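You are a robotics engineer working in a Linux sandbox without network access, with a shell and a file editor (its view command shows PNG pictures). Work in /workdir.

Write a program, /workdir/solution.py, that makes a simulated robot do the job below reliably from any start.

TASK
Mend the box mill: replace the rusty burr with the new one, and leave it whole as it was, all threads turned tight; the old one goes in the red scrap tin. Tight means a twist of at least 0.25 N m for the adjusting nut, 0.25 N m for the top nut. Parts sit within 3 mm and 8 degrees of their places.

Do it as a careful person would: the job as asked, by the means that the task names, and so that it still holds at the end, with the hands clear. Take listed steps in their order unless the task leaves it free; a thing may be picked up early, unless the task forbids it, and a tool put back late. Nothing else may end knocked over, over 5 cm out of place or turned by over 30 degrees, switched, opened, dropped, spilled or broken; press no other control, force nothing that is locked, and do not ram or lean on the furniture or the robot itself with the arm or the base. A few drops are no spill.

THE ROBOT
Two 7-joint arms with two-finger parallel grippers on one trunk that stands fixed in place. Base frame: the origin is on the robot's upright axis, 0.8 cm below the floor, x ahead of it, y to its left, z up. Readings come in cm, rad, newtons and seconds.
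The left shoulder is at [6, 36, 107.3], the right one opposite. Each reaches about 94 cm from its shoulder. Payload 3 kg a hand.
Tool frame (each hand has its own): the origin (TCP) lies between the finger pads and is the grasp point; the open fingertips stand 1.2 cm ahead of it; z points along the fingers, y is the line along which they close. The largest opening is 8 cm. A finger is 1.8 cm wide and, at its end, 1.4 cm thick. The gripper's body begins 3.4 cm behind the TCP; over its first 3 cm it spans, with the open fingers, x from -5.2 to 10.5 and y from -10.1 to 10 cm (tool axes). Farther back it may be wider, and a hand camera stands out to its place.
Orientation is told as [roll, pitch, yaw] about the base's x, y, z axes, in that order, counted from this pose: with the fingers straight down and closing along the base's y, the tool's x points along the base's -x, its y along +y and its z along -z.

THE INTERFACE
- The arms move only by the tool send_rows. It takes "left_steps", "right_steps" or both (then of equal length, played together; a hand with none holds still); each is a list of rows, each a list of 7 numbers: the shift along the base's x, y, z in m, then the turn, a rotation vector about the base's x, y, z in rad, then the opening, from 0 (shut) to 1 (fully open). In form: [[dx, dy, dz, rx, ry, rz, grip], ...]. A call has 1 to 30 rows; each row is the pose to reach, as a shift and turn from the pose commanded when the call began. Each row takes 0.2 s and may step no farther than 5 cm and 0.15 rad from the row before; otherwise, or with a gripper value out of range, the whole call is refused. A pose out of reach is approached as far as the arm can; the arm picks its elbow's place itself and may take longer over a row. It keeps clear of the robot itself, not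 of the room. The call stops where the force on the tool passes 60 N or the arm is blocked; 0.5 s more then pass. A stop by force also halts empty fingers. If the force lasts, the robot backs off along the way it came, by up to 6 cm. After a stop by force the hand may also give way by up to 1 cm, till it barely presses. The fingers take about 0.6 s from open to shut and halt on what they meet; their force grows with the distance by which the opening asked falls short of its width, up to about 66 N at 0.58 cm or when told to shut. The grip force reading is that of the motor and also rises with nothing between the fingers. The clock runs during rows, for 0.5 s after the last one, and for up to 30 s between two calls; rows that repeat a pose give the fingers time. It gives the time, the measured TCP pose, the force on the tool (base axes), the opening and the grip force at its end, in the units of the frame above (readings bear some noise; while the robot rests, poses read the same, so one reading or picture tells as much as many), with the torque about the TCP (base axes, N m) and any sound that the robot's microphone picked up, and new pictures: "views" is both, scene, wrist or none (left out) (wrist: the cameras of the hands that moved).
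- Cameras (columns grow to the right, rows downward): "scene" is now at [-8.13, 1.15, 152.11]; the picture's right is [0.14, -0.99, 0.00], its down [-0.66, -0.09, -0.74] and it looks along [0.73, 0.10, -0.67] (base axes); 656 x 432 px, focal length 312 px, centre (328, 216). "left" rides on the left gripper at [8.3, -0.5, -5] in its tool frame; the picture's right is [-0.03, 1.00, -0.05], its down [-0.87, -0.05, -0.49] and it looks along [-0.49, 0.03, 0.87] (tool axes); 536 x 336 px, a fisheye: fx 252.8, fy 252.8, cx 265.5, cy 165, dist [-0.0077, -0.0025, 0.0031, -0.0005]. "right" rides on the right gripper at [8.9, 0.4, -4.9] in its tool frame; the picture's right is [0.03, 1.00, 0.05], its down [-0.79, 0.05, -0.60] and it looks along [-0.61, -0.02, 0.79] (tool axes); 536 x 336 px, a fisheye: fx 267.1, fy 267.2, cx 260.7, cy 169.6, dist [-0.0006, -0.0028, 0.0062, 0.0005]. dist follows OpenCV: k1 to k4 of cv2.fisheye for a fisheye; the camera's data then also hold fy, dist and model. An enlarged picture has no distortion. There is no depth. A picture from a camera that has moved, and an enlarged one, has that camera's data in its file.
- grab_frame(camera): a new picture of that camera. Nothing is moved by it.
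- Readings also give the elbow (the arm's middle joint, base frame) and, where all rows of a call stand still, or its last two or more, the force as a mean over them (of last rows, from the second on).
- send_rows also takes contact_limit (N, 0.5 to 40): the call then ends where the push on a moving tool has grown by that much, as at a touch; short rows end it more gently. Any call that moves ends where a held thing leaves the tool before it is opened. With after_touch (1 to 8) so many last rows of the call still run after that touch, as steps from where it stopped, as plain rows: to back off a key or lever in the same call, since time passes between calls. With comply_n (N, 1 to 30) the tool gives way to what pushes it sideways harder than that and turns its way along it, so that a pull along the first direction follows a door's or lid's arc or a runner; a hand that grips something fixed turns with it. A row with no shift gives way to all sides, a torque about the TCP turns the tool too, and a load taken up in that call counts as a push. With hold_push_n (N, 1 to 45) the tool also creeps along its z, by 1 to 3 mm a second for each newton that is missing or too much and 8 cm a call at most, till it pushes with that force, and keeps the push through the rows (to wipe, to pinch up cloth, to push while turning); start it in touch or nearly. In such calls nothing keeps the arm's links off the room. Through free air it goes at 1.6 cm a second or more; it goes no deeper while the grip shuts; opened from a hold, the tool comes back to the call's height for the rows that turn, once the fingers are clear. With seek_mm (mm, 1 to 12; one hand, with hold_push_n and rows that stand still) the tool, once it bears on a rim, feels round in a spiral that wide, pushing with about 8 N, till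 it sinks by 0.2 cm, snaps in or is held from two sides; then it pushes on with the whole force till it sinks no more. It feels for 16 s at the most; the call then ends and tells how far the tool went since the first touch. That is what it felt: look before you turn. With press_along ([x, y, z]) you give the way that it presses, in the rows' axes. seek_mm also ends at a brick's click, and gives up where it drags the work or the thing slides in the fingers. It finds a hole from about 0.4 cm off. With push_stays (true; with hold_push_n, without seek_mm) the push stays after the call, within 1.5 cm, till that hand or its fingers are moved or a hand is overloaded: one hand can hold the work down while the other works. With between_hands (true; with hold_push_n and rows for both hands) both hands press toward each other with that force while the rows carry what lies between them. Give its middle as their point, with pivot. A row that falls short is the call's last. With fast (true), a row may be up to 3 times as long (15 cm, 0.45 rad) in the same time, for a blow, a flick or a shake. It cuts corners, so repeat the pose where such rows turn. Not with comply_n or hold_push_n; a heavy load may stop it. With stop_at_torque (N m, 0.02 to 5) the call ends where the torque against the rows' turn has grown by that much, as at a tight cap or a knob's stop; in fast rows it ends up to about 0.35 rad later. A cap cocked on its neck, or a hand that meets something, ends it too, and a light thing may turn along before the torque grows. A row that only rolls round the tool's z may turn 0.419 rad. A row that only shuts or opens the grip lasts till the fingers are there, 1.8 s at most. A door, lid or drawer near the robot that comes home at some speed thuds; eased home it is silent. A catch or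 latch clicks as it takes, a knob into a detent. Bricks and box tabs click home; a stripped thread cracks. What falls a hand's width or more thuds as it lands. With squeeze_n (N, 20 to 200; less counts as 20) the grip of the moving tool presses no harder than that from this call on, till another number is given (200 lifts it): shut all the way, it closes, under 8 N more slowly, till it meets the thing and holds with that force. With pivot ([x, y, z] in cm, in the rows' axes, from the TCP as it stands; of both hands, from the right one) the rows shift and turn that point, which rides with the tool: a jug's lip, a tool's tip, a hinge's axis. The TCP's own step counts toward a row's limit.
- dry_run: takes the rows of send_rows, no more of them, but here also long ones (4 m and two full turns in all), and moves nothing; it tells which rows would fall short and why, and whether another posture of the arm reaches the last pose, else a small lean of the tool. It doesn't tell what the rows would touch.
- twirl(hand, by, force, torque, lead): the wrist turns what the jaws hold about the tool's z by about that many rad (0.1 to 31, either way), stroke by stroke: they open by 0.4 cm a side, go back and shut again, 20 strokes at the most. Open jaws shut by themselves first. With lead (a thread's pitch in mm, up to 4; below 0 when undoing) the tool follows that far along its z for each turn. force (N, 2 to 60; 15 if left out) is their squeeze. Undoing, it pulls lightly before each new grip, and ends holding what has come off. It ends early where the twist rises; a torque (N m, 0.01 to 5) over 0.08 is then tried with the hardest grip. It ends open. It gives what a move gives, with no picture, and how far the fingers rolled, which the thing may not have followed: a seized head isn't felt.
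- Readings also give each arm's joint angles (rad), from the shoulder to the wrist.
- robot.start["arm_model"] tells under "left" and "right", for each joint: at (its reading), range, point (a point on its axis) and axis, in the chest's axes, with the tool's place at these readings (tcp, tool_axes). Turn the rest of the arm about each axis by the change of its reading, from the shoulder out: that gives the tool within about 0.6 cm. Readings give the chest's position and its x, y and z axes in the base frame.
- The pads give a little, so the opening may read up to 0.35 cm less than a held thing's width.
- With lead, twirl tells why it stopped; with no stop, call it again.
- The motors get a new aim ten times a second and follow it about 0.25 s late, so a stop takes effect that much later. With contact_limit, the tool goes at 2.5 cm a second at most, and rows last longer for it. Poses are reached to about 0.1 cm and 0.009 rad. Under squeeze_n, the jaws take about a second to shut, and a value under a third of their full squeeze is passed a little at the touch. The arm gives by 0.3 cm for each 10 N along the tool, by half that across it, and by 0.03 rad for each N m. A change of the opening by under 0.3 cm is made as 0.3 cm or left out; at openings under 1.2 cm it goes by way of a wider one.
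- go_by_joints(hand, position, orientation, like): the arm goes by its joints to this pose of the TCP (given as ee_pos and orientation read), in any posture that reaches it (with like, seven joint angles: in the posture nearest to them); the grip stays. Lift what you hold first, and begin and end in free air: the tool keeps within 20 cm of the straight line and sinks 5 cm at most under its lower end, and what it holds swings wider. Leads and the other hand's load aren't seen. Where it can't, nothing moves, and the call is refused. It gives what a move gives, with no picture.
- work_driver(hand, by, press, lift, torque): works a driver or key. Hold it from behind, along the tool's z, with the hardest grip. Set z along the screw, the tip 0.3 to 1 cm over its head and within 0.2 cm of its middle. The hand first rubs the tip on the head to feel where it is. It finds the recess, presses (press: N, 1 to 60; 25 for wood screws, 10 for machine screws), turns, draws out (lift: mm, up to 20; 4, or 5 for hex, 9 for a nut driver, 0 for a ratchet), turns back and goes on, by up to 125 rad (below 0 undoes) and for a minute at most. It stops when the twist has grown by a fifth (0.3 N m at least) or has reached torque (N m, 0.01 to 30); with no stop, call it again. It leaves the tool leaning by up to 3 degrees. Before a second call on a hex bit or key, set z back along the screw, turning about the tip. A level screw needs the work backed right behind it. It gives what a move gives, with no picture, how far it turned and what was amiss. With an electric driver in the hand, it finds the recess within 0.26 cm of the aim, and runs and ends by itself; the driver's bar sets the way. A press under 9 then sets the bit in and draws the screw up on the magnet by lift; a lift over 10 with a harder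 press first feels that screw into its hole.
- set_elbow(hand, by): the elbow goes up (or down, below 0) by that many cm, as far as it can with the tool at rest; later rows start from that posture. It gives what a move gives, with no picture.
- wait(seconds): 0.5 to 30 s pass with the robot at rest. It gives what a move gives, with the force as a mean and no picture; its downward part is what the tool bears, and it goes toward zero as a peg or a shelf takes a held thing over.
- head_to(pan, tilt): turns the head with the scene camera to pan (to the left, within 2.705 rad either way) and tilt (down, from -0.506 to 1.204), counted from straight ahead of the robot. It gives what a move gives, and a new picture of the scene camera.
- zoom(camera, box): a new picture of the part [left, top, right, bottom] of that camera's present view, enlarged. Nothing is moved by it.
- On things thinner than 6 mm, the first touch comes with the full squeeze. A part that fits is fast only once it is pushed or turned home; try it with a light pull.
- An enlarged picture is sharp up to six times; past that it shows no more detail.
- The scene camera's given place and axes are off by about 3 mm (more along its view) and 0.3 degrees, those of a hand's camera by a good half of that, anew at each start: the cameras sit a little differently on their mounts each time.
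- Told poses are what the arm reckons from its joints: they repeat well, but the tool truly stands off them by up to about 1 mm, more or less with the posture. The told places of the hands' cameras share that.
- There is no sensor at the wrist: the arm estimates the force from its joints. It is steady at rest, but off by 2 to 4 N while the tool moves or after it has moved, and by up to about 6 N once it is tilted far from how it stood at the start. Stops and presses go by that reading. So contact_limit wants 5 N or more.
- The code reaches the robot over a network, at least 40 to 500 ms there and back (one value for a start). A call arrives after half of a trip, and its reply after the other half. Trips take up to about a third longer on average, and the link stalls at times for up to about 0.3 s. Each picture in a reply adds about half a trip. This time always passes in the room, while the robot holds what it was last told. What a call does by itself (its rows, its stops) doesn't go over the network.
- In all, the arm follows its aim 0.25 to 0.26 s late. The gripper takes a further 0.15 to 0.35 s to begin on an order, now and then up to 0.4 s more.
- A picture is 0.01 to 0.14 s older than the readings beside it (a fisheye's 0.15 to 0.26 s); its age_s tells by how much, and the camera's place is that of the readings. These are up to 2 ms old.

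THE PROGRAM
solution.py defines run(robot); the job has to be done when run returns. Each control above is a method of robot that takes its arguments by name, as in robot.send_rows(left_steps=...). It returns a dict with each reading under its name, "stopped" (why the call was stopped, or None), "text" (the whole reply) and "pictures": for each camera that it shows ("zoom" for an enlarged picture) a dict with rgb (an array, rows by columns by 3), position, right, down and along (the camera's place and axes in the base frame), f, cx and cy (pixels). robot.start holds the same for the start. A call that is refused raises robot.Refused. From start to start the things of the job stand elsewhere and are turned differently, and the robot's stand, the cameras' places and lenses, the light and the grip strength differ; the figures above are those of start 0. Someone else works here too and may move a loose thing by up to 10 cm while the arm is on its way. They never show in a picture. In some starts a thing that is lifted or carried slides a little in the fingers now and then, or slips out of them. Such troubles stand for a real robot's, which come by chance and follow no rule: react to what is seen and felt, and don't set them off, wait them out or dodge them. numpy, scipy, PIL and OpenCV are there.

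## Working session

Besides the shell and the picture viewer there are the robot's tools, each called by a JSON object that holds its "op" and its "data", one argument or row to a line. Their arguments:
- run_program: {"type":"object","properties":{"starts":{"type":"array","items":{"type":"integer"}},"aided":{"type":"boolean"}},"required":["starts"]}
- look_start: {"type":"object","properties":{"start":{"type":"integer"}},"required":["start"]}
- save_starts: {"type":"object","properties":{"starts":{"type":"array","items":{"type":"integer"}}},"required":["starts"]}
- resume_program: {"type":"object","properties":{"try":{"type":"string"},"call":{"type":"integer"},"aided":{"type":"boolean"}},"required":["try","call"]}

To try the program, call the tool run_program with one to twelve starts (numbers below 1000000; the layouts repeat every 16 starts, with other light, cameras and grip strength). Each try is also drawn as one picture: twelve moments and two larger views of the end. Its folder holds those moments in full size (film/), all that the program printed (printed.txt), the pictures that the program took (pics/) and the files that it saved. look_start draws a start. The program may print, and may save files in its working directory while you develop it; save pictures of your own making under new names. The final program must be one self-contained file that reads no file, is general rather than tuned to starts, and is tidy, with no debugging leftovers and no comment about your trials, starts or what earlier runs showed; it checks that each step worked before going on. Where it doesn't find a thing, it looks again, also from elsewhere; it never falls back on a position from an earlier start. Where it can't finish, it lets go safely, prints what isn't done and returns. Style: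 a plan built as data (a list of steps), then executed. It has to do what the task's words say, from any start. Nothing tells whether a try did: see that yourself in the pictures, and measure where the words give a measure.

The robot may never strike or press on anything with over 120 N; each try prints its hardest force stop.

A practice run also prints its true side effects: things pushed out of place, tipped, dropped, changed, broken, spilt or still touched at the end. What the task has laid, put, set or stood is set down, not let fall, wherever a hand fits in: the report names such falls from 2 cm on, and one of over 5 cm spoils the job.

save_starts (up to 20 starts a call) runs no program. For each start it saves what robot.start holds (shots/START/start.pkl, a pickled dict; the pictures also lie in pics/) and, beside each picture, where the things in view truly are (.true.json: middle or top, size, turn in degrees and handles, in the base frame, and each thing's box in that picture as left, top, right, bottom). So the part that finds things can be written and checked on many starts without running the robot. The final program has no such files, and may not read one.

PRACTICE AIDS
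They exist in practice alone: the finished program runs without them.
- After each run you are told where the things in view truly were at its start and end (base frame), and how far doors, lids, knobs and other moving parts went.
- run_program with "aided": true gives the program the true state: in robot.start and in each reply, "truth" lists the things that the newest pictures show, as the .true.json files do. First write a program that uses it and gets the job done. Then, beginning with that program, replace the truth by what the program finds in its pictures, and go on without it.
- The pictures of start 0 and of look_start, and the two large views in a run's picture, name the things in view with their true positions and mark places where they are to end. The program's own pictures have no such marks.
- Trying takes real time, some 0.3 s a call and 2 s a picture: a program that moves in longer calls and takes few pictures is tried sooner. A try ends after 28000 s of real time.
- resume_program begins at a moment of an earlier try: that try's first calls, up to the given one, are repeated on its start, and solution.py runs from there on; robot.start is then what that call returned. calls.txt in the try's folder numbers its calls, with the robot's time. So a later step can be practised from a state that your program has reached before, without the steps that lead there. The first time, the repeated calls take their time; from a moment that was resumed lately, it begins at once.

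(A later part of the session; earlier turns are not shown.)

```bash
cd /workdir && cat dev/src/50_bench.py
```

```text
# ---------------------------------------------------------------- knowing where things are

GRIP_HEIGHT = 1.42
BURR_LEAN, BACK_LEAN = 0.68, -0.35
THREAD_PITCH, THREAD_LENGTH = 0.125, 0.7
HAND_TURNS = np.arange(32) * np.pi / 16
X_AXIS, Y_AXIS = np.eye(3)[:2]


class Hold(NamedTuple):
    """Where the fingers go on a part, how wide it is there, and the lean that the board allows."""
    x: float
    z: float
    width: float
    steepest: float = 0.72


class Part:
    """A part of the mill: what it is like, how it is held, and where it is now.

    It has a working hold, and a second one for when it lies awkwardly. Its place is "mill",
    "spindle" (perhaps dropped onto it), "hand", "board", "tin" or "unknown". In the hand, its pose
    is told in the tool's frame.
    """

    def __init__(self, name, shape, material, seat, holds, fallen=(), lean=0.0):
        self.name, self.shape, self.material, self.seat, self.lean = name, shape, material, seat, lean
        self.holds = [Hold(*hold) for hold in holds]
        self.rests = [posed(0, 0, np.radians(roll)) for roll in (0, *fallen)]
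        self.corners = np.vstack(shape.solids)
        self.middle = (self.corners.min(0) + self.corners.max(0)) / 2
        self.radius = np.linalg.norm(self.corners - self.middle, axis=1).max()
        self.round, self.threaded = self.holds[0].x == 0, material == "brass"
        self.place, self.pose, self.hold = "mill", None, self.holds[0]
        self.yaw_on_mill = self.turns = 0.0

    def resting(self, point, axes, scale):
        """The pose in which the part lies with its middle over a point of a surface."""
        foot = at_height(axes @ self.middle, (self.corners @ axes[2]).min())
        return Pose(point - scale * foot, axes, scale)

    def finger_room(self, pose):
        return pose.out([[self.holds[0].x, side, 0] for side in (-2.5, 2.5)])

    def ways_to_lie(self):
        yaws = np.radians(np.arange(-180, 180, 12 if self.round else 5))
        if self.shape is BRIDGE:
            yaws = self.pose.yaw + yaws[np.abs(yaws) <= np.pi / 2]
        return [posed(yaw) @ rest for rest in self.rests
                for yaw in (yaws[:1] if self.round and rest is self.rests[0] else yaws)]

    def ready_ways(self, pose):
        """Holds, with the hand's turn and lean, that fit the part for the mill or get it upright."""
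        if pose.upright:
            return [(self.holds[0], turn, self.lean) for turn in HAND_TURNS if self.round or turn == 0]
        return [(self.holds[1], turn, lean) for turn in (np.pi / 2, -np.pi / 2) for lean in (BACK_LEAN, 0.7)
                if lean * pose.axes[:, 2] @ heading(pose.yaw + turn) > 0]

    def other_ways(self):
        """Holds, with the hand's turn and lean, that only serve to lay the part elsewhere."""
        (working, second), upright, ways = self.holds, self.pose.upright, []
        thickness = self.corners[np.abs(self.corners[:, 0]) < 2, 2].max()
        for turn in HAND_TURNS:
            lengthwise = abs(np.sin(turn)) > 0.6 and not (self.round and upright)
            if lengthwise or self.shape is BRIDGE:
                hold = second
            else:
                hold = working if upright else Hold(working.x, thickness / 2, thickness)
            for lean in (BACK_LEAN, 0.0, hold.steepest):
                onto_knob = self.shape is HANDLE and hold is working and lean * np.cos(turn) > 0
                if not (onto_knob or self.shape is BRIDGE and lengthwise):
                    ways.append((hold, turn, lean))
        return ways


def mill_parts():
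    burr = [(0, 1.9, 1.5, 1.0), (0, 2.75, 1.5, 1.0)], [105], BURR_LEAN
    parts = [Part("top nut", TOP_NUT, "brass", 14.4, [(0, 0, 2.3), (0, 1.1, 2.3)], [90, 111, 148, 179]),
             Part("handle", HANDLE, "iron", 13.1, [(3.05, 0, 1.15), (KNOB_X, 2.4, 2.4, 0.9)], [76, -76]),
             Part("adjusting nut", ADJUSTER, "brass", 12.1, [(0, 0, 3.3), (0, 0.9, 3.3)], [90]),
             Part("bridge", BRIDGE, "iron", RIM_Z, [(2.95, 0, 1.55), (0, 0, 2.6)]),
             Part("rusty burr", BURR, "rust", 7.78, *burr),
             Part("new burr", BURR, "steel", 7.78, *burr)]
    parts[-1].place = "unknown"
    return {part.name: part for part in parts}


def meeting_point(eyes, points):
    """The point nearest to the rays from the eyes through the points, and each ray's miss."""
    rays = (points - eyes) / np.linalg.norm(points - eyes, axis=1, keepdims=True)
    across = np.eye(3) - rays[:, :, None] * rays[:, None]
    point = np.linalg.solve(across.sum(0), np.einsum("nij,nj->i", across, eyes))
    return point, np.linalg.norm(np.einsum("nij,nj->ni", across, point - eyes), axis=1)


def posts(shape, pose):
    """Points that fill the space under a shape, down to its foot."""
    points = []
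    for solid in shape.solids:
        corners = solid[::5] if len(solid) > 8 else solid
        shares = np.linspace(0, 1, 13)[:, None, None, None]
        points.append((shares * corners[:, None] + (1 - shares) * corners).reshape(-1, 3))
    points = np.vstack(points)
    return pose.out(points[np.unique(np.round(points / 0.7), axis=0, return_index=True)[1]])


class Bench:
    """The board with the mill, its parts and the tin, as the cameras show them."""

    def __init__(self, robot):
        self.robot = robot
        self.arms = [Arm(robot, "left"), Arm(robot, "right")]
        self.parts = mill_parts()
        self.arm = self.board = self.mill = self.tin = None
        self.overview = self.survey = self.first_yaw = None

    @property
    def travel_height(self):
        return self.mill.out(17.2 * UP)[2] + 3.5

    def on_axis(self, height):
        return Pose(self.mill.out(height * UP), self.mill.axes, self.mill.scale)

    def in_tin(self, point, margin=0.0):
        return bool(self.tin) and np.abs(self.tin.into(point)[:2]).max() < TIN_HALF - margin

    def under(self, point):
        """The point of the tin's floor, the board or the table that lies under a point."""
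        step = TIN_FLOOR * self.in_tin(point) - BOARD_THICKNESS * (self.board.inset(point) < -0.3)
        return at_height(point, self.board.middle[2] + step)

    def pose_of(self, part):
        return part.pose.carried_by(self.arm.frame) if part.place == "hand" else part.pose

    def on_spindle(self, part):
        return span(self.pose_of(part).origin - self.mill.origin) < 1

    def things(self, places, without=None):
        return [(part.shape, self.pose_of(part)) for part in self.parts.values()
                if part.place in places and part is not without]

    def screens(self, without=None):
        """What may hide a thing from the hand camera."""
        return [self.arm.fingers(), *self.things(("mill", "hand", "board", "tin"), without)]

    def obstacles(self, without=None):
        things = [(BULK, self.mill), (BODY, self.mill), *self.things(("mill", "board", "tin"), without)]
        return np.vstack([posts(*thing) for thing in things + [(TIN, self.tin)] * bool(self.tin)])

    def risen(self):
        """The hand's stance, lifted over everything."""
        return raised(self.arm.aim, max(0.0, self.travel_height - self.arm.aim[2]))

    def overhang(self, hand):
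        """How far hand and wrist reach out behind the board, where tall things may stand."""
        points = tool_frame(hand).out(HAND_POINTS) - self.board.middle
        return (points[points[:, 2] < 35] @ heading(self.board.yaw) - self.board.half[0]).max(initial=0)

    def passable(self, hand):
        """A stance on the way, set more upright and drawn in as far as the room and the arm need."""
        while self.overhang(hand) > self.overhang(stance(hand[:3], hand[3])) + 1:
            hand = hand * [1, 1, 1, 1, 0.95]
        return self.arm.within_reach(hand)

    def travel(self, goal, surely_free=False):
        """Take the hand over everything to a stance, feeling its way down unless that is surely free."""
        arm, height = self.arm, max(self.travel_height, goal[2])
        arm.unwind()
        way = line(self.risen(), arm.within_reach(raised(goal, height - goal[2])), 2.99, 0.134)
        arm.go(self.risen(), *map(self.passable, way[:-1]), way[-1], *[goal] * surely_free)
        if arm.aim[2] > goal[2] + 0.1 and arm.feel(goal, limit=10, pace=0.5) > 0.5:
            raise Trouble("the hand met something on its way down")

    def look_down(self, point, radius, rise=0.0):
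        """A picture of a place on the board from straight above it."""
        yaw = self.arm.yaw_for(point, -3.0)
        self.arm.opening = 0 if self.things(["hand"]) else 8.0
        over = at_height(point + 8 * heading(yaw), self.travel_height + rise)
        self.travel(self.arm.within_reach(stance(over, yaw, BURR_LEAN)))
        return self.arm.look(point, radius)

    def look_aslant(self, point, radius):
        """A slanting picture of a place on the board, from a side where the mill is not in the way."""
        yaw = self.arm.yaw_near(point, bearing(self.mill.origin - point))
        before = at_height(point - 7 * heading(yaw), self.travel_height)
        self.travel(self.arm.within_reach(stance(before, yaw)))
        return self.arm.look(point, radius)

    def look_at_board(self):
        """An enlarged picture of the whole board by the head camera."""
        scene = self.robot.grab_frame(camera="scene")["pictures"]["scene"]
        box = zoom_box(scene, self.board.corners(7))
        return self.robot.zoom(camera="scene", box=box)["pictures"]["zoom"]

    def find_mill(self):
        for arm in self.arms:
            arm.withdraw()
        pan, tilt = self.robot.start["head pan, tilt"]
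        for turn in (0.0, 0.3, -0.3):
            scene = self.robot.head_to(pan=pan + turn, tilt=tilt)["pictures"]["scene"]
            place = spot_mill(scene, WORKTOP_HEIGHT)
            self.board = None if place is None else find_board(scene, place)
            if self.board:
                self.mill = Pose(place, np.eye(3), 1.0)
                self.arm = min(self.arms, key=lambda arm: span(place - arm.shoulder))
                self.overview = self.look_at_board()
                return self.measure_mill()
        raise Trouble("the mill on its board is not to be seen")

    def measure_mill(self):
        """Look at the hopper's rim from all sides, for the mill's place, size and yaw."""
        arm, middle = self.arm, self.mill.out(RIM_Z * UP)
        arm.camera_error = np.zeros(6)
        outward = heading(bearing(middle - arm.shoulder))
        self.survey, rims = [], []
        for back, aside, height, wrist, lean in [(0, 0, 20, 0, 0), (0, -6, 12, 0, 0), (0, 6, 12, 0, 0),
                                                 (0, 0, 12, -1.55, 0), (0, 0, 12, -3.1, 0),
                                                 (6, 0, 12, -3.1, 0.6)]:
            point = middle - back * outward + aside * np.cross(UP, outward) + height * UP
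            arm.go(arm.within_reach(stance(point, arm.yaw_for(point, wrist), lean)))
            reach = 2.5 if rims else 6.0
            self.survey.append(arm.look(middle, 6 + reach))
            score, middle, scale = find_rim(self.survey[-1], middle, np.arange(0.78, 1.25, 0.02), reach)
            if score < 0.4:
                raise Trouble("the hand camera does not show the mill's rim")
            rims.append([*middle, scale])
        rims, eyes = np.array(rims), np.array([pic["position"] for pic in self.survey])
        middle, misses = meeting_point(eyes, rims[:, :3])
        if misses.max() > 0.9:
            raise Trouble("the views of the mill do not agree")
        scale = np.median(rims[:, 3] * (eyes[:, 2] - middle[2]) / (eyes[:, 2] - rims[:, 2]))
        self.mill = Pose(middle - scale * RIM_Z * UP, np.eye(3), scale)
        self.fit_survey(0.5)
        yaws = np.radians(np.arange(-180, 180, 4))
        crank = best_yaw(HANDLE, self.on_axis(self.parts["handle"].seat), self.survey, yaws)
        bar = best_yaw(BRIDGE, self.on_axis(RIM_Z), self.survey, crank + yaws / 2)
        self.mill.axes, self.first_yaw = posed(bar), bar
        for part in self.parts.values():
            part.pose = self.on_axis(part.seat) if part.place == "mill" else None
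        self.parts["handle"].pose.axes = posed(crank)

    def fit_survey(self, height_doubt):
        """Fit the rim and the hand camera's mounting error to all views at once."""
        fit = Fit(RIM, self.mill, self.survey, freedoms(
            ("shift", X_AXIS, 1), ("shift", Y_AXIS, 1), ("shift", UP, height_doubt), ("grow", [1], 0.1),
            *(("camera shift", axis, 0.2) for axis in np.eye(3)),
            *(("camera turn", axis, 0.004) for axis in np.eye(3))), (0.4, 0.3, 0.2, 0.12, 0.06))
        if fit.support < 0.35:
            raise Trouble("the mill's rim does not fit its pictures")
        self.arm.camera_error = fit.camera_error
        self.move_mill(fit.pose)
        self.board.middle = at_height(self.board.middle, self.mill.origin[2])

    def move_mill(self, pose):
        """Note a new pose of the mill, with all that sits on it."""
        for part in self.parts.values():
            if part.pose and part.place == "mill":
                part.pose = part.pose.seen_from(self.mill).carried_by(pose)
                part.pose.scale = pose.scale
        self.mill = pose

    def sight_mill(self):
        """Bring the mill's pose up to date from over it, and give the picture."""
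        free = freedoms(("shift", X_AXIS, 1), ("shift", Y_AXIS, 1), ("turn", UP, 0.1))
        for reach in (2, 12, 2, 12, 2):
            middle = self.mill.out(RIM_Z * UP)
            hover = self.arm.aim
            if reach > 2:
                self.travel(self.arm.within_reach(stance(middle + 20 * UP, *hover[3:])))
            pic = self.arm.look(middle + 1.5 * UP, 6.5 + reach)
            screens = self.screens() if reach == 2 else ()
            score, found, _ = find_rim(pic, middle, [self.mill.scale], reach, screens)
            if score > 0.4:
                pose = Pose(self.mill.origin + found - middle, self.mill.axes, self.mill.scale)
                self.move_mill(pose)
                yaw = best_yaw(BODY, pose, [pic], pose.yaw + np.arange(-0.6, 0.61, 0.025), self.screens())
                self.move_mill(Pose(pose.origin, posed(yaw), pose.scale))
                fit = Fit(BODY, self.mill, [pic], free, (0.25, 0.12, 0.06), self.screens())
                log("mill", fit, score) #DEV
                if reach == 2 and fit.support > 0.35:
                    self.move_mill(fit.pose)
                    return pic
            if reach > 2:
                self.travel(stance(at_height(self.mill.origin, self.travel_height), *hover[3:]))
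        raise Trouble("the mill is not to be seen where it stood")

    def follow_mill(self):
        """Bring the mill's yaw up to date while the hand is at a nut. Tells how far it has turned."""
        pic, before = self.arm.look(self.mill.out(BOX_TOP * UP), 8.5), self.mill.yaw
        yaw = best_yaw(BODY, self.mill, [pic], before + np.arange(-0.6, 0.61, 0.02), self.screens())
        self.move_mill(Pose(self.mill.origin, posed(yaw), self.mill.scale))
        log("follow", None, np.degrees(yaw), DEV["truth"].get("wooden box mill", {}).get("yaw")) #DEV
        return wrap(yaw - before)

    def mill_stands(self):
        """Whether the mill is still where it was, and has not come up with a part."""
        middle = self.mill.out(RIM_Z * UP)
        score = find_rim(self.arm.look(middle, 7), middle, [self.mill.scale], 0.4, self.screens())[0]
        log("stands", None, score) #DEV
        return score > 0.35

    def fit_on_mill(self, part, pic, guess):
        """The fit of a part on the spindle, from a guess at its pose."""
        free = [("shift", X_AXIS, 0.04), ("shift", Y_AXIS, 0.04), ("shift", UP, 0.3)]
        if not part.round:
            free += [("turn", UP, 0.1), ("turn", guess.axes[:, 1], 0.1)]
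        screens = [(SPINDLE, self.mill), *self.screens(part)]
        log("on mill " + part.name, Fit(part.shape, guess, [pic], freedoms(*free), screens=screens)) #DEV
        return Fit(part.shape, guess, [pic], freedoms(*free), screens=screens)

    def colour_of(self, part, pic, mill=BULK):
        return colour_map(pic, self.board, part.material, [(mill, self.mill), *self.screens(part)])

    def matches(self, part, pic, spot, reach, ways):
        """For each way to lie, the place near a spot where a part best matches a picture.

        Gives scores and poses, the best first.
        """
        fine, free = pixels_per_cm(pic, spot), open_view(pic, [(BULK, self.mill), *self.screens(part)])
        edges = edge_field(pic, max(1.0, 0.07 * fine)) * free[..., None]
        colour = 0.7 + 0.3 * self.colour_of(part, pic)
        shifts, fingers, found = level_grid(reach, max(0.12, 2 / fine)), [self.arm.fingers()], []
        for axes in ways:
            pose = part.resting(self.under(spot), axes, self.mill.scale)
            score = likeness(part.shape, pose, shifts, pic, edges, colour, fingers)
            point = self.under(spot + shifts[np.argmax(score)])
            found.append((score.max(), part.resting(point, axes, self.mill.scale)))
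        return sorted(found, key=lambda item: -item[0])

    def fit_on_board(self, part, pic, spot, reach, ways):
        """The pose of a part that lies near a spot in one of these ways, or None."""
        guesses, fits = [pose for _, pose in self.matches(part, pic, spot, reach, ways)], []
        edges, fingers = edge_field(pic, max(1.0, 0.04 * pixels_per_cm(pic, spot))), [self.arm.fingers()]
        best_of_each_tilt = {round(pose.axes[2, 2], 1): pose for pose in guesses[::-1]}
        for pose in dict.fromkeys([*guesses[:3], *best_of_each_tilt.values()]):
            free = [("shift", X_AXIS, 1), ("shift", Y_AXIS, 1)]
            if not (part.round and pose.upright):
                free += [("turn", UP, 0.1)]
            if not pose.upright:
                free += [("turn", X_AXIS, 0.05), ("turn", Y_AXIS, 0.05)]
            fits.append(Fit(part.shape, pose, [pic], freedoms(*free), (0.25, 0.12, 0.06), fingers))

        def merit(fit):
            along = likeness(part.shape, fit.pose, np.zeros((1, 3)), pic, edges, screens=fingers)[0]
            return (fit.support + 2 * along) * np.cbrt(len(outline(part.shape, fit.pose, pic, fingers)[0]))

        fit = max(fits, key=merit)
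        share = sample(self.colour_of(part, pic, BODY), project(pic, fit.pose.out(part.shape.core))).mean()
        log("on board " + part.name, fit, share, [f.support for f in fits]) #DEV
        found = fit.support > 0.4 and share > 0.15 and stands_out(pic, part.shape, fit.pose)
        return fit.pose if found else None

    def views_of_board(self, near):
        """Pictures in which to look for a thing: round a place, then of all the board."""
        if near is None:
            yield self.overview
        else:
            yield self.look_down(self.under(near), 17, rise=7)
        self.arm.withdraw()
        yield self.look_at_board()
        for across, along in ((-5, 0), (-3, -20), (-3, 20), (8, -10), (8, 10)):
            point = self.board.middle + posed(self.board.yaw) @ [across, along, 0]
            yield self.look_down(point, 19, rise=10)

    def likely_spots(self, part, pic):
        """Places where a picture of the board seems to show a part, the likeliest first."""
        spots = patches(pic, self.colour_of(part, pic), self.board, 1.1, 10 if part.round else 4)
        if part.pose and self.in_tin(part.pose.origin):
            spots += list(self.tin.out(level_grid(2, 2)))
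        reach = part.radius / 2 + 0.8
        found = [self.matches(part, pic, spot, reach, part.ways_to_lie())[0] for spot in spots]
        log("spots", None, *[[score, *pose.out(part.middle)[:2]] for score, pose in found]) #DEV
        found.sort(key=lambda item: 0.15 * (self.board.inset(item[1].origin) < 0)
                   - 0.15 * stands_out(pic, part.shape, item[1]) - item[0])
        return [pose.out(part.middle) for score, pose in found if score > 0.2][:4]

    def inspect(self, part, spot):
        """A part's pose near a spot, or None. Unless it stands on the board, two views must agree."""
        pose = self.fit_on_board(part, self.look_down(spot, part.radius + 3.5), spot, 2.4, part.ways_to_lie())
        if pose is None or pose.upright and self.board.inset(pose.origin) > 0:
            return pose
        middle = pose.out(part.middle)
        again = self.fit_on_board(part, self.look_aslant(middle, part.radius + 2), middle, 0.5, [pose.axes])
        return pose if again else None

    def search(self, part):
        """Find a part that lies somewhere on the board or close by it."""
        for pic in self.views_of_board(part.pose and part.pose.out(part.middle)):
            for spot in self.likely_spots(part, pic):
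                pose = self.inspect(part, spot)
                if pose:
                    part.place, part.pose = "board", pose
                    return
        raise Trouble(f"the {part.name} is not to be found")

    def sight_tin(self, guess):
        pic = self.look_down(guess, 10)
        colour = colour_map(pic, self.board, "red", [(BULK, self.mill), *self.screens()])
        return find_tin(pic, colour, at_height(guess, self.board.middle[2]))

    def search_tin(self):
        """Bring the tin's place up to date, looking for it if it is not where it was."""
        near = self.tin and self.tin.origin
        self.tin = self.tin and self.sight_tin(near)
        for pic in () if self.tin else self.views_of_board(near):
            colour = colour_map(pic, self.board, "red", [(BULK, self.mill), *self.screens()])
            for spot in patches(pic, colour, self.board, 3.5):
                self.tin = self.sight_tin(spot)
                if self.tin:
                    return
        if not self.tin:
            raise Trouble("the scrap tin is not to be found")

    def sight_in_hand(self, part, least):
        """Look whether a part has slid between the fingers by at least that much, and note it."""
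        frame, pose = self.arm.frame, self.pose_of(part)
        pic = self.arm.look(pose.out(part.middle * [0, 0, 1]), min(part.radius, 4.5) + 1.5)
        pivot = pose.into(frame.origin)
        edges = edge_field(pic, 0.06 * pixels_per_cm(pic, pose.origin))
        shifts = level_grid(0.9, 0.06)[:, [0, 2, 1]] @ frame.axes.T
        screens, found = [self.arm.fingers()], []
        for tip in np.arange(-0.3, 0.31, 0.05):
            axes = spin(tip * frame.axes[:, 1]) @ pose.axes
            tipped = Pose(frame.origin - pose.scale * axes @ pivot, axes, pose.scale)
            score = (likeness(part.shape, tipped, shifts, pic, edges, screens=screens)
                     - 0.15 * np.linalg.norm(shifts, axis=1) - 0.3 * abs(tip))
            found.append((score.max(), tipped.moved([*shifts[np.argmax(score)], 0, 0, 0, 0])))
        fit = Fit(part.shape, max(found, key=lambda item: item[0])[1], [pic], freedoms(
            *(("shift", axis, 0.05) for axis in frame.axes.T), ("turn", frame.axes[:, 1], 0.015)),
            (0.15, 0.08, 0.05), screens)
        shift = np.linalg.norm(np.cross(fit.pose.origin - pose.origin, pic["along"]))
        tip = Rotation.from_matrix(fit.pose.axes @ pose.axes.T).magnitude()
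        log("in hand " + part.name, fit, (fit.pose.origin - pose.origin) @ frame.axes, shift, tip) #DEV
        if fit.support > 0.35 and shift + 2 * tip > least:
            part.pose = fit.pose.seen_from(frame)
```

```bash
cd /workdir && cat dev/src/35_things.py dev/src/90_dev.py; sed -n 303,345p runs/034_start108/calls.txt | cut -c1-260
```

```text
# ---------------------------------------------------------------- loose things on the board

MATERIALS = {
    "brass": lambda red, green, blue: (green - blue - 0.2) / 0.25,
    "iron": lambda red, green, blue: np.minimum(-red - 0.5, blue - red - 0.1) / 0.25,
    "steel": lambda red, green, blue: (blue - red - 0.1) / 0.25,
    "rust": lambda red, green, blue: np.minimum(-green - 0.3, 2 * (red - green) + 0.2) / 0.25,
    "red": lambda red, green, blue: (red - green - 0.3) / 0.3,
    "board": lambda red, green, blue: 2 - np.maximum(abs(red - green), abs(green - blue)) / 0.12,
}
TIN_HALF, TIN_TOP, TIN_FLOOR = 4.5, 1.6, 0.4
TIN = Shape([block((-TIN_HALF, TIN_HALF), (-TIN_HALF, TIN_HALF), (0, TIN_TOP))])


def open_view(pic, screens):
    """The pixels that none of these things cover or border on."""
    free = np.ones(pic["rgb"].shape[:2], np.uint8)
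    for shape, pose in screens:
        for solid in shape.solids:
            pixels = np.clip(project(pic, pose.out(solid)), -9999, 9999).astype(np.int32)
            cv2.fillConvexPoly(free, cv2.convexHull(pixels), 0)
    return cv2.erode(free, np.ones((11, 11), np.uint8))


def colour_map(pic, board, material, screens=()):
    """How much each pixel looks like a material, judged against the board's colour.

    Bright steel mirrors what is round it, so sharp changes of brightness count for it as well.
    """
    tones = np.log(cv2.GaussianBlur(pic["rgb"].astype(np.float32), (0, 0), 1.2) + 6)
    free = open_view(pic, screens)
    pixels = project(pic, board.grid(0.7))
    pixels = pixels[in_picture(pic, pixels) & (sample(free, pixels) > 0)]
    ground = np.median(sample(tones, pixels) if len(pixels) > 30 else tones.reshape(-1, 3), 0)
    look = np.clip(MATERIALS[material](*np.moveaxis(tones - ground, -1, 0)), 0, 1)
    if material == "steel":
        window = np.ones((int(0.2 * pixels_per_cm(pic, board.middle)) + 3,) * 2, np.uint8)
        contrast = cv2.morphologyEx(tones.mean(-1), cv2.MORPH_GRADIENT, window)
        look = np.clip(look + 0.6 * np.clip((contrast - 0.2) / 0.2, 0, 1), 0, 1)
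    return free * look


def stands_out(pic, shape, pose):
    """Whether a picture has colours within a shape's outline that are not found round it."""
    tones = np.log(cv2.GaussianBlur(pic["rgb"].astype(np.float32), (0, 0), 1.0) + 20)
    hull = cv2.convexHull(project(pic, pose.out(np.vstack(shape.solids))).astype(np.int32))
    outside = cv2.fillConvexPoly(np.ones(tones.shape[:2], np.uint8), hull, 0)
    away = cv2.distanceTransform(outside, cv2.DIST_L2, 3) / pixels_per_cm(pic, pose.origin)
    around = tones[(away > 0.25) & (away < 0.8)][::3]
    within = sample(tones, project(pic, pose.out(shape.core)))
    return len(around) > 0 and np.mean(cKDTree(around).query(within)[0] > 0.03) > 0.3


def patches(pic, colour, board, radius, count=4):
    """Places on or by the board where a colour forms a patch of about that radius, best first."""
    chart = Chart(pic, board.middle + UP, (32, 46), 0.3)
    field = (sample(colour, project(pic, chart.points)) * chart.seen
             * np.interp(board.inset(chart.points), [-8, -7, 0, 0.3], [0, 0.4, 0.4, 1]))
    out = np.hypot(*chart.offsets(1.4 * radius + 2.6))
    score = (mean_under(field, out < radius)
             - 1.5 * mean_under(field, np.abs(out - 1.4 * radius - 2) < 0.5))
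    found = []
    while len(found) < count and score.max() > 0.12:
        found.append(chart.peak(score)[1] - UP)
        score[np.linalg.norm(chart.points - found[-1], axis=-1) < 2 * radius + 2] = 0
    return found


def find_tin(pic, colour, guess):
    """The tin as the rectangle round the red patch near a guess."""
    chart = Chart(pic, guess + 0.8 * TIN_TOP * UP, (11, 11), 0.15)
    red = (sample(colour, project(pic, chart.points)) * chart.seen > 0.5).astype(np.uint8)
    red = cv2.morphologyEx(red, cv2.MORPH_CLOSE, np.ones((5, 5), np.uint8))
    contours = cv2.findContours(red.T.copy(), cv2.RETR_EXTERNAL, cv2.CHAIN_APPROX_NONE)[0]
    if not contours:
        return None
    middle, sides, angle = max(map(cv2.minAreaRect, contours), key=lambda box: min(box[1]))
    halves = np.array(sides) * chart.cell / 2
    if halves.min() < 0.7 * TIN_HALF or halves.max() > 1.4 * TIN_HALF:
        return None
    origin = at_height(chart.points[0, 0, :2] + np.array(middle) * chart.cell, guess[2])
    return Pose(origin, posed(np.radians(angle)), halves.mean() / TIN_HALF)


# ---- development logging
import pickle, time, traceback
DEV = {"truth": {}, "events": [], "zooms": 0, "t": 0.0, "lines": [], "calls": 0}
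NAMES = {"handle": "box mill handle", "bridge": "mill bridge", "mill": "wooden box mill", "tin": "red scrap tin"}
np.set_printoptions(precision=2, suppress=True, linewidth=220)


def fmt(v):
    if isinstance(v, (bool, np.bool_, str)) or v is None: return str(v)
    return str(np.round(np.asarray(v, float), 2))


def log(tag, fit=None, *extra):
    job = DEV.get("job"); text = f"[{DEV['calls']} t{DEV['t']:.0f} z{DEV['zooms']}] {tag}"
    name = next((n for n in ("top nut", "handle", "adjusting nut", "bridge", "rusty burr", "new burr", "tin", "mill") if tag.endswith(n)), None)
    t = DEV["truth"].get(NAMES.get(name, name))
    if fit is not None:
        p = fit.pose
        mid = job.parts[name].middle if name in job.parts else np.array([0, -0.42, 7.8])
        text += f" sup {fit.support:.2f} yaw {np.degrees(p.yaw):.1f} tilt {np.degrees(np.arccos(min(1, p.axes[2, 2]))):.1f}"
        if t: text += f" err {fmt(p.out(mid) - t['centre'])} true yaw {t['yaw']} tilt {t['tilt']}"
        else: text += f" at {fmt(p.origin)}"
    elif t and not tag.startswith("=="): text += f" true {t['centre']} {t['foot_top_z']} tilt {t['tilt']}"
    text += " | " + " ".join(fmt(v) for v in extra)
    DEV["lines"].append(text)
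    if job and job.arm and job.mill:
        pk = lambda p: p and (p.origin.copy(), p.axes.copy(), p.scale)
        DEV["events"].append(dict(tag=tag, zoom=DEV["zooms"], call=DEV["calls"], truth=dict(DEV["truth"]), fit=fit and pk(fit.pose), mill=pk(job.mill),
            parts={n: (p.place, pk(p.pose)) for n, p in job.parts.items()}, tin=pk(job.tin), board=(job.board.middle, job.board.yaw, job.board.half),
            extra={n: (tuple(p.hold), p.yaw_on_mill, p.turns) for n, p in job.parts.items()}, first_yaw=job.first_yaw, arm=job.arm.name, aim=job.arm.aim.copy(), error=job.arm.camera_error.copy(),
            reply={k: v for k, v in job.arm.reply.items() if k not in ("pictures", "truth", "arm_model")}))


class Spy:
    def __init__(self, robot):
        self.robot, self.start, self.Refused = robot, robot.start, robot.Refused
        self.note(robot.start)

    def note(self, reply):
        for t in reply.get("truth") or []:
            if "centre" in t and "size" in t: DEV["truth"][t["name"]] = t

    def __getattr__(self, name):
        def call(**k):
            reply = getattr(self.robot, name)(**k); self.note(reply); DEV["calls"] += 1
            DEV["zooms"] += name == "zoom"; DEV["t"] = reply.get("t", DEV["t"])
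            if name == "send_rows":
                h = "left" if "left_steps" in k else "right"; rows = k[h + "_steps"]; r = lambda key: reply[h + "_" + key]
                arm = [a for a in DEV["job"].arms if a.name == h][0]
                goal = arm.aim[:3] + np.array(rows[-1][:3]) * 100
                extra = [l for l in reply["text"].split("\n") if not l.startswith(("left", "right", "chest", "head pan", "t:"))]
                DEV["lines"].append(f"    {DEV['calls']} t{reply['t']:.1f} n{len(rows)} p{r('ee_pos')} d{fmt(np.array(r('ee_pos')) - goal)} o{r('orientation')} F{r('wrist_force')} Tz{r('wrist_torque')[2]} w{r('width')} q7 {r('joint angles')[6]} e{np.round(r('elbow')).astype(int)} "
                    + str({a: b for a, b in k.items() if not a.endswith('steps')}) + (" STOP " if reply["stopped"] else " ") + " ".join(extra)[:260])
            return reply
        return call


plain_run = run


def run(robot):
    began, cpu = time.time(), time.process_time()
    try:
        plain_run(Spy(robot))
    except Exception:
        print(traceback.format_exc()[-900:])
    print(f"t {DEV['t']:.0f} calls {DEV['calls']} zooms {DEV['zooms']} real {time.time() - began:.0f} cpu {time.process_time() - cpu:.0f}")
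    open("log.txt", "w").write("\n".join(DEV["lines"]) + "\n")
    pickle.dump(DEV["events"], open("events.pkl", "wb"))
303 696.1 s zoom
304 698.5 s send_rows
305 698.5 s zoom
306 702.7 s send_rows
307 706.5 s send_rows
308 707.9 s send_rows
309 711.2 s send_rows
310 712.6 s send_rows
311 713.6 s send_rows
312 717.5 s send_rows
313 718.8 s send_rows
314 722.1 s send_rows
315 723.5 s send_rows
316 724.5 s send_rows
317 728.3 s send_rows
318 729.7 s send_rows
319 733.1 s send_rows
320 734.5 s send_rows
321 735.5 s send_rows
322 739.4 s send_rows
323 740.8 s send_rows
324 742.5 s send_rows
325 744.2 s send_rows
326 744.3 s zoom
327 745.8 s send_rows
328 747.8 s send_rows
329 750.3 s send_rows
330 751.9 s send_rows
331 752.9 s send_rows
332 758.4 s send_rows
333 760.1 s send_rows
334 763.3 s send_rows
335 764.5 s send_rows
336 765.9 s send_rows
337 768.0 s send_rows
338 770.8 s send_rows
339 770.8 s zoom
340 773.0 s send_rows
341 773.0 s zoom
342 782.0 s send_rows
343 784.2 s send_rows
344 789.5 s send_rows
345 789.6 s zoom
```

```bash
cd /workdir && grep -E '^    (30[3-9]|31[0-9]|32[0-9]|33[0-4]) ' runs/034_start108/log.txt | cut -c1-330; grep -E '^    (38[0-9]|39[0-9]) ' runs/034_start108/log.txt | cut -c1-230;  head -12 runs/034_start108/log.txt | cut -c1-200; grep -v '^    ' runs/034_start108/log.txt | head -22
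```

```text
    304 t698.5 n6 p[69.01, 0.45, 97.23] d[ 0.08  0.09 -0.01] o[0.0, 0.677, 2.775] F[0.3, 1.9, -1.8] Tz-0.2 w8.0 q7 -2.304 e[ 26  28 132] {} 
    306 t702.7 n5 p[76.54, -2.31, 97.31] d[-0.03  0.01  0.07] o[-0.003, 0.723, 3.133] F[0.0, 0.0, -2.8] Tz-0.2 w8.0 q7 -1.96 e[ 29  23 127] {} 
    307 t706.5 n23 p[76.51, -2.4, 90.84] d[-0.06 -0.08  4.96] o[-0.017, 0.721, 3.126] F[-0.1, -2.6, 2.5] Tz0.03 w8.0 q7 -1.852 e[ 30  21 124] {'contact_limit': 10} STOP stopped in row 16 (left hand): the force on the tool changed by as much as was asked; the commanded pose now lies on the row's line, as far along as the tool got
    308 t707.9 n10 p[76.53, -2.58, 90.58] d[-0.04 -0.26  4.7 ] o[-0.028, 0.718, 3.124] F[-1.6, -4.3, 2.7] Tz0.18 w8.0 q7 -1.852 e[ 30  21 123] {'contact_limit': 10} STOP stopped in row 4 (left hand): the force on the tool changed by as much as was asked; the commanded pose now lies on the row's line, as far along as the tool got
    309 t711.2 n14 p[76.58, -2.31, 96.97] d[ 0.01  0.01 -0.27] o[-0.003, 0.721, 3.131] F[0.6, -0.5, -3.5] Tz-0.15 w8.0 q7 -1.955 e[ 29  23 127] {'contact_limit': 10} 
    310 t712.6 n3 p[76.58, -2.31, 96.94] d[ 0.01  0.01 -0.3 ] o[-0.003, 0.721, 3.131] F[0.4, -0.4, -3.2] Tz-0.16 w8.0 q7 -1.953 e[ 29  23 127] {} 
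    311 t713.6 n2 p[76.58, -2.34, 97.27] d[ 0.01 -0.02  0.03] o[-0.003, 0.721, 3.14] F[0.8, -0.2, -1.8] Tz-0.19 w8.0 q7 -1.95 e[ 29  23 127] {} 
    312 t717.5 n23 p[76.54, -2.52, 90.71] d[-0.03 -0.2   4.83] o[-0.023, 0.717, 3.129] F[1.1, -2.0, 0.8] Tz-0.06 w8.0 q7 -1.843 e[ 30  21 124] {'contact_limit': 10} STOP stopped in row 17 (left hand): the force on the tool changed by as much as was asked; the commanded pose now lies on the row's line, as far along as the tool go
    313 t718.8 n10 p[76.45, -2.62, 90.56] d[-0.12 -0.3   4.68] o[-0.028, 0.715, 3.131] F[0.1, -3.4, 2.0] Tz0.07 w8.0 q7 -1.84 e[ 30  21 123] {'contact_limit': 10} STOP stopped in row 4 (left hand): the force on the tool changed by as much as was asked; the commanded pose now lies on the row's line, as far along as the tool got
    314 t722.1 n14 p[76.61, -2.28, 97.03] d[ 0.04  0.04 -0.21] o[0.002, 0.717, -3.136] F[0.2, -0.2, -2.6] Tz-0.08 w8.0 q7 -1.943 e[ 29  23 126] {'contact_limit': 10} 
    315 t723.5 n3 p[76.6, -2.3, 97.02] d[ 0.03  0.02 -0.22] o[0.002, 0.717, -3.138] F[0.4, -0.2, -2.8] Tz-0.08 w8.0 q7 -1.941 e[ 29  23 126] {} 
    316 t724.5 n2 p[76.61, -2.29, 97.23] d[ 0.04  0.03 -0.01] o[0.002, 0.717, -3.138] F[-0.7, 0.5, -1.1] Tz-0.17 w8.0 q7 -1.944 e[ 29  23 127] {} 
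    317 t728.3 n23 p[76.47, -2.44, 90.7] d[-0.1  -0.12  4.82] o[-0.022, 0.721, 3.127] F[-1.8, -2.0, 2.4] Tz-0.09 w8.0 q7 -1.829 e[ 30  21 124] {'contact_limit': 10} STOP stopped in row 16 (left hand): the force on the tool changed by as much as was asked; the commanded pose now lies on the row's line, as far along as the tool go
    318 t729.7 n10 p[76.49, -2.54, 90.54] d[-0.08 -0.22  4.66] o[-0.03, 0.719, 3.126] F[-0.4, -2.6, 4.3] Tz-0.11 w8.0 q7 -1.833 e[ 30  21 123] {'contact_limit': 10} STOP stopped in row 4 (left hand): the force on the tool changed by as much as was asked; the commanded pose now lies on the row's line, as far along as the tool got
    319 t733.1 n14 p[76.61, -2.28, 97.01] d[ 0.04  0.04 -0.23] o[-0.003, 0.721, -3.14] F[-0.5, 0.1, -0.3] Tz-0.28 w8.0 q7 -1.93 e[ 29  23 126] {'contact_limit': 10} 
    320 t734.5 n3 p[76.6, -2.3, 96.98] d[ 0.03  0.02 -0.26] o[-0.003, 0.721, -3.14] F[-0.7, 0.2, -0.4] Tz-0.29 w8.0 q7 -1.93 e[ 29  23 126] {} 
    321 t735.5 n2 p[76.52, -2.34, 97.31] d[-0.05 -0.02  0.07] o[0.005, 0.723, -3.142] F[-0.5, 0.5, -0.6] Tz-0.13 w8.0 q7 -1.936 e[ 29  23 127] {} 
    322 t739.4 n23 p[76.49, -2.48, 90.55] d[-0.08 -0.16  4.67] o[-0.025, 0.719, 3.124] F[-0.8, -1.7, 1.8] Tz-0.12 w8.0 q7 -1.827 e[ 30  22 124] {'contact_limit': 10} STOP stopped in row 17 (left hand): the force on the tool changed by as much as was asked; the commanded pose now lies on the row's line, as far along as the tool g
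    323 t740.8 n10 p[76.48, -2.38, 90.04] d[-0.09 -0.06  4.16] o[-0.017, 0.717, 3.135] F[-2.0, 0.5, -1.2] Tz-0.24 w8.0 q7 -1.815 e[ 30  21 123] {'contact_limit': 10} STOP stopped in row 4 (left hand): the force on the tool changed by as much as was asked; the commanded pose now lies on the row's line, as far along as the tool go
    324 t742.5 n9 p[76.52, -2.34, 88.8] d[-0.05 -0.02  2.92] o[-0.003, 0.723, 3.137] F[-0.8, -0.7, 0.9] Tz0.04 w8.0 q7 -1.785 e[ 31  21 123] {'contact_limit': 10} STOP stopped in row 5 (left hand): the force on the tool changed by as much as was asked; the commanded pose now lies on the row's line, as far along as the tool got
    325 t744.2 n6 p[76.56, -2.36, 85.95] d[-0.01 -0.04  0.07] o[-0.002, 0.723, 3.138] F[2.4, -0.5, -1.1] Tz-0.09 w8.0 q7 -1.737 e[ 31  21 121] {'contact_limit': 10} 
    327 t745.8 n2 p[76.56, -2.35, 85.95] d[-0.01 -0.03  0.07] o[-0.002, 0.722, 3.136] F[2.4, -0.4, -1.3] Tz-0.08 w4.4 q7 -1.737 e[ 31  21 121] {'squeeze_n': 200} 
    328 t747.8 n7 p[76.36, -2.47, 82.96] d[-0.03 -0.04  0.08] o[-0.002, 0.723, 3.138] F[1.0, -1.3, 1.0] Tz-0.05 w4.4 q7 -1.682 e[ 32  20 119] {'contact_limit': 7} 
    329 t750.3 n10 p[76.39, -2.5, 79.15] d[ 0.   -0.07  0.27] o[0.003, 0.724, 3.141] F[0.3, 1.6, 2.3] Tz-0.17 w4.4 q7 -1.623 e[ 33  19 116] {'contact_limit': 7} 
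    330 t751.9 n2 p[76.28, -2.45, 78.95] d[-0.11 -0.02  0.07] o[0.003, 0.724, 3.141] F[0.5, 0.0, -0.4] Tz-0.13 w2.16 q7 -1.618 e[ 33  19 116] {'squeeze_n': 200} 
    331 t752.9 n2 p[76.37, -2.48, 81.92] d[-0.02 -0.05  0.04] o[0.0, 0.725, 3.14] F[1.3, 0.4, -0.6] Tz-0.12 w2.16 q7 -1.662 e[ 32  20 118] {} 
    332 t758.4 n16 p[67.13, -2.65, 84.04] d[-0.02 -0.08  0.08] o[0.002, 0.724, -3.066] F[-0.2, -0.3, -0.7] Tz-0.14 w2.16 q7 -1.293 e[ 27  19 125] {} 
    333 t760.1 n6 p[67.13, -2.65, 81.02] d[-0.02 -0.08  0.06] o[0.002, 0.724, -3.066] F[-0.5, 0.2, -1.5] Tz-0.16 w2.16 q7 -1.223 e[ 28  18 124] {'contact_limit': 7} 
    334 t763.3 n15 p[67.11, -2.65, 78.95] d[-0.04 -0.08  0.99] o[0.002, 0.724, -3.066] F[1.3, 0.3, 0.6] Tz-0.17 w2.16 q7 -1.176 e[ 28  17 122] {'contact_limit': 7} STOP stopped in row 13 (left hand): the force on the tool changed by as much as was asked; the commanded pose now lies on the row's line, as far along as the tool got
    380 t881.5 n30 p[74.8, 13.8, 92.8] d[-0.1  -0.11  0.42] o[0.005, 0.003, 1.154] F[-0.4, -0.5, -1.3] Tz-0.41 w2.06 q7 1.267 e[ 29  22 125] {'stop_at_torque': 0.32999999999999996} STOP stopped in row 4 (left hand): the torque gre
    382 t885.3 n8 p[74.99, 13.9, 92.74] d[ 0.09 -0.01  0.02] o[0.002, -0.002, -0.147] F[-0.9, 0.3, -0.7] Tz-0.17 w2.18 q7 0.065 e[ 30  25 126] {'squeeze_n': 200} 
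    383 t886.5 n3 p[74.99, 13.9, 92.74] d[ 0.09 -0.01  0.37] o[0.002, -0.002, -0.147] F[-3.4, 0.7, 5.8] Tz-0.17 w2.18 q7 0.065 e[ 30  25 126] {} 
    384 t887.5 n2 p[74.99, 13.9, 92.74] d[ 0.09 -0.01  0.37] o[0.002, -0.003, -0.176] F[-2.9, -0.3, 6.2] Tz0.32 w2.18 q7 0.037 e[ 30  25 126] {} 
    385 t888.6 n2 p[75.01, 13.89, 92.74] d[ 0.11 -0.02  0.37] o[0.0, -0.003, -0.229] F[-1.8, -1.7, 5.3] Tz0.28 w2.18 q7 -0.014 e[ 30  25 126] {} 
    386 t889.6 n2 p[74.99, 13.88, 92.73] d[ 0.09 -0.03  0.36] o[-0.002, -0.002, -0.278] F[1.4, -1.5, 5.5] Tz0.33 w2.16 q7 -0.059 e[ 30  25 126] {} 
    387 t890.5 n2 p[74.99, 13.88, 92.73] d[ 0.09 -0.03  0.36] o[-0.002, 0.0, -0.331] F[-1.7, -0.1, 5.9] Tz0.39 w2.16 q7 -0.11 e[ 30  25 126] {} 
    388 t891.5 n2 p[75.01, 13.86, 92.73] d[ 0.11 -0.05  0.36] o[-0.002, -0.002, -0.382] F[1.7, -2.2, 2.8] Tz0.38 w2.12 q7 -0.155 e[ 30  25 126] {} 
    389 t892.5 n2 p[75.0, 13.86, 92.72] d[ 0.1  -0.05  0.35] o[-0.004, -0.002, -0.438] F[-2.7, -1.0, 4.2] Tz0.08 w2.08 q7 -0.208 e[ 31  26 126] {} 
    390 t893.4 n2 p[74.99, 13.86, 92.72] d[ 0.09 -0.05  0.35] o[-0.002, -0.002, -0.482] F[-1.8, -1.8, 3.8] Tz0.17 w2.08 q7 -0.248 e[ 31  26 126] {} 
    392 t897.3 n5 p[74.96, 13.88, 92.7] d[ 0.06 -0.03 -0.02] o[-0.002, -0.002, -0.435] F[-0.4, -1.7, -1.2] Tz-0.15 w2.1 q7 -0.202 e[ 31  26 126] {'squeeze_n': 200} 
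    393 t898.6 n3 p[74.97, 13.88, 92.7] d[ 0.07 -0.03  0.33] o[-0.002, -0.002, -0.435] F[-1.8, -1.1, 3.8] Tz-0.15 w2.1 q7 -0.202 e[ 31  26 126] {} 
    394 t899.6 n2 p[74.99, 13.86, 92.69] d[ 0.09 -0.05  0.32] o[-0.002, -0.004, -0.47] F[-1.4, -1.1, 2.7] Tz0.04 w2.08 q7 -0.236 e[ 31  26 126] {} 
    395 t900.5 n2 p[74.98, 13.86, 92.69] d[ 0.08 -0.05  0.32] o[0.0, -0.002, -0.518] F[-2.8, -0.5, 2.3] Tz0.3 w2.06 q7 -0.279 e[ 31  26 126] {} 
    396 t901.5 n2 p[74.98, 13.85, 92.69] d[ 0.08 -0.06  0.32] o[0.0, -0.004, -0.56] F[-1.1, -2.3, 2.7] Tz0.33 w2.06 q7 -0.319 e[ 31  26 126] {} 
    397 t902.5 n2 p[74.99, 13.88, 92.69] d[ 0.09 -0.03  0.32] o[0.0, -0.002, -0.614] F[1.3, -1.6, 2.8] Tz0.29 w2.06 q7 -0.37 e[ 31  26 126] {} 
    398 t903.5 n2 p[74.99, 13.88, 92.69] d[ 0.09 -0.03  0.32] o[-0.001, -0.002, -0.658] F[-1.9, 0.4, 2.6] Tz0.61 w2.06 q7 -0.412 e[ 31  26 126] {} 
    399 t904.5 n2 p[75.01, 13.87, 92.69] d[ 0.11 -0.04  0.32] o[-0.002, -0.004, -0.709] F[-1.1, 0.9, 3.6] Tz0.53 w2.06 q7 -0.459 e[ 31  26 126] {} 
[0 t0 z0] == find and measure the mill | 
    1 t2.8 n11 p[35.97, 50.04, 111.99] d[-0.03  0.04 -0.01] o[-0.002, -0.002, 0.002] F[-0.5, -2.3, 0.0] Tz-0.09 w8.0 q7 -0.304 e[ -9  35 136] {} 
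    2 t6.1 n14 p[35.97, -49.98, 112.0] d[-0.03  0.02  0.  ] o[0.0, 0.0, 0.002] F[-0.4, -1.8, 0.2] Tz0.02 w8.0 q7 -0.241 e[-10 -37 136] {} 
    6 t13.2 n19 p[75.02, 13.95, 108.38] d[ 0.02 -0.05 -0.02] o[0.0, 0.002, -0.309] F[-0.8, -0.4, -0.8] Tz-0.01 w8.0 q7 0.042 e[ 30  30 129] {} 
    8 t15.7 n5 p[72.75, 8.46, 100.38] d[-0.03 -0.02 -0.02] o[0.004, -0.002, -0.386] F[1.2, -2.1, -0.1] Tz0.01 w8.0 q7 0.065 e[ 30  28 128] {} 
    10 t17.8 n5 p[76.22, 19.75, 100.37] d[-0.    0.03 -0.03] o[-0.002, -0.002, -0.225] F[-1.2, -0.7, -1.1] Tz-0.19 w8.0 q7 0.038 e[ 30  32 129] {} 
    12 t21.4 n14 p[74.44, 14.16, 100.39] d[ 0.04 -0.04 -0.01] o[-0.003, 0.002, -1.861] F[0.3, -2.5, -2.0] Tz-0.13 w8.0 q7 -1.424 e[ 31  32 128] {} 
    14 t24.9 n13 p[74.79, 14.02, 100.42] d[-0.01  0.02  0.02] o[0.002, 0.004, 2.873] F[0.1, -0.6, -1.7] Tz-0.08 w8.0 q7 -2.892 e[ 32  35 127] {} 
    16 t26.9 n6 p[69.13, 15.61, 100.41] d[ 0.05 -0.01  0.01] o[0.003, 0.604, 2.871] F[0.9, 1.0, 0.1] Tz-0.12 w8.0 q7 -2.587 e[ 23  36 135] {} 
[17 t27 z7] == find the scrap tin and the new burr | 
    18 t32.0 n11 p[66.3, -8.31, 97.23] d[-0.02  0.03 -0.02] o[0.002, 0.681, 2.669] F[0.0, -0.3, -2.0] Tz0.06 w8.0 q7 -2.185 e[ 28  27 130] {} 
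[19 t32 z8] spots | [ 0.46 64.83 -6.26] [  0.18  78.01 -12.61] [  0.33  72.1  -16.6 ] [ 0.32 95.97 22.2 ] [  0.22  71.1  -16.29] [ 0.2  74.52 -7.95] [  0.21  68.93 -11.93] [ 0.29 73.13 -7.41] [ 0.26 9
[0 t0 z0] == find and measure the mill | 
[17 t27 z7] == find the scrap tin and the new burr | 
[19 t32 z8] spots | [ 0.46 64.83 -6.26] [  0.18  78.01 -12.61] [  0.33  72.1  -16.6 ] [ 0.32 95.97 22.2 ] [  0.22  71.1  -16.29] [ 0.2  74.52 -7.95] [  0.21  68.93 -11.93] [ 0.29 73.13 -7.41] [ 0.26 97.79 11.38] [ 0.18 97.78  2.38]
[21 t35 z9] on board new burr sup 0.69 yaw -180.0 tilt 0.0 err [ 0.13 -0.03  0.03] true yaw -121.0 tilt 0 | 0.71 [0.69 0.32 0.33]
[21 t35 z9] == feel the height of the board | 
[27 t56 z9] == bring the mill within reach | 
[27 t56 z9] == note how the handle and the bridge lie | 
[29 t61 z10] mill sup 0.77 yaw -105.8 tilt 0.0 err [0.04 0.01 0.04] true yaw -106.0 tilt 0 | 0.89
[29 t61 z10] on mill handle sup 0.53 yaw -105.6 tilt 2.5 err [ 0.03 -0.01  0.08] true yaw -106.0 tilt 5 | 
[29 t61 z10] on mill handle sup 0.67 yaw -105.8 tilt 5.4 err [ 0.   -0.09 -0.13] true yaw -106.0 tilt 5 | 
[29 t61 z10] == take off the top nut | 
[31 t64 z11] mill sup 0.58 yaw -105.1 tilt 0.0 err [0.07 0.04 0.04] true yaw -106.0 tilt 0 | 0.84
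[42 t80 z11] twists | [0.13 0.22 0.17 0.11 0.12 0.13 0.16] 5.31 58.8 2.06 [  70. -105.]
[43 t80 z12] follow | -106.28 -106.0
[60 t149 z12] pull top nut true [74.7, 14.0, 93.2] [92.1, 94.2] tilt 0 | -2.7
[62 t150 z13] stands | 0.89
[66 t161 z13] set down top nut true [67.2, -1.0, 78.3] [77.2, 79.3] tilt 0 | 0.07
[68 t165 z13] == take off the handle | 
[70 t171 z14] mill sup 0.82 yaw -105.5 tilt 0.0 err [ 0.01 -0.03  0.04] true yaw -106.0 tilt 0 | 0.89
[70 t171 z14] on mill handle sup 0.50 yaw -105.7 tilt 3.2 err [-0.    0.03  0.2 ] true yaw -106.0 tilt 8 | 
[70 t171 z14] on mill handle sup 0.59 yaw -105.4 tilt 7.8 err [-0.02 -0.09 -0.14] true yaw -106.0 tilt 8 | 
[76 t183 z15] stands | 0.8
```

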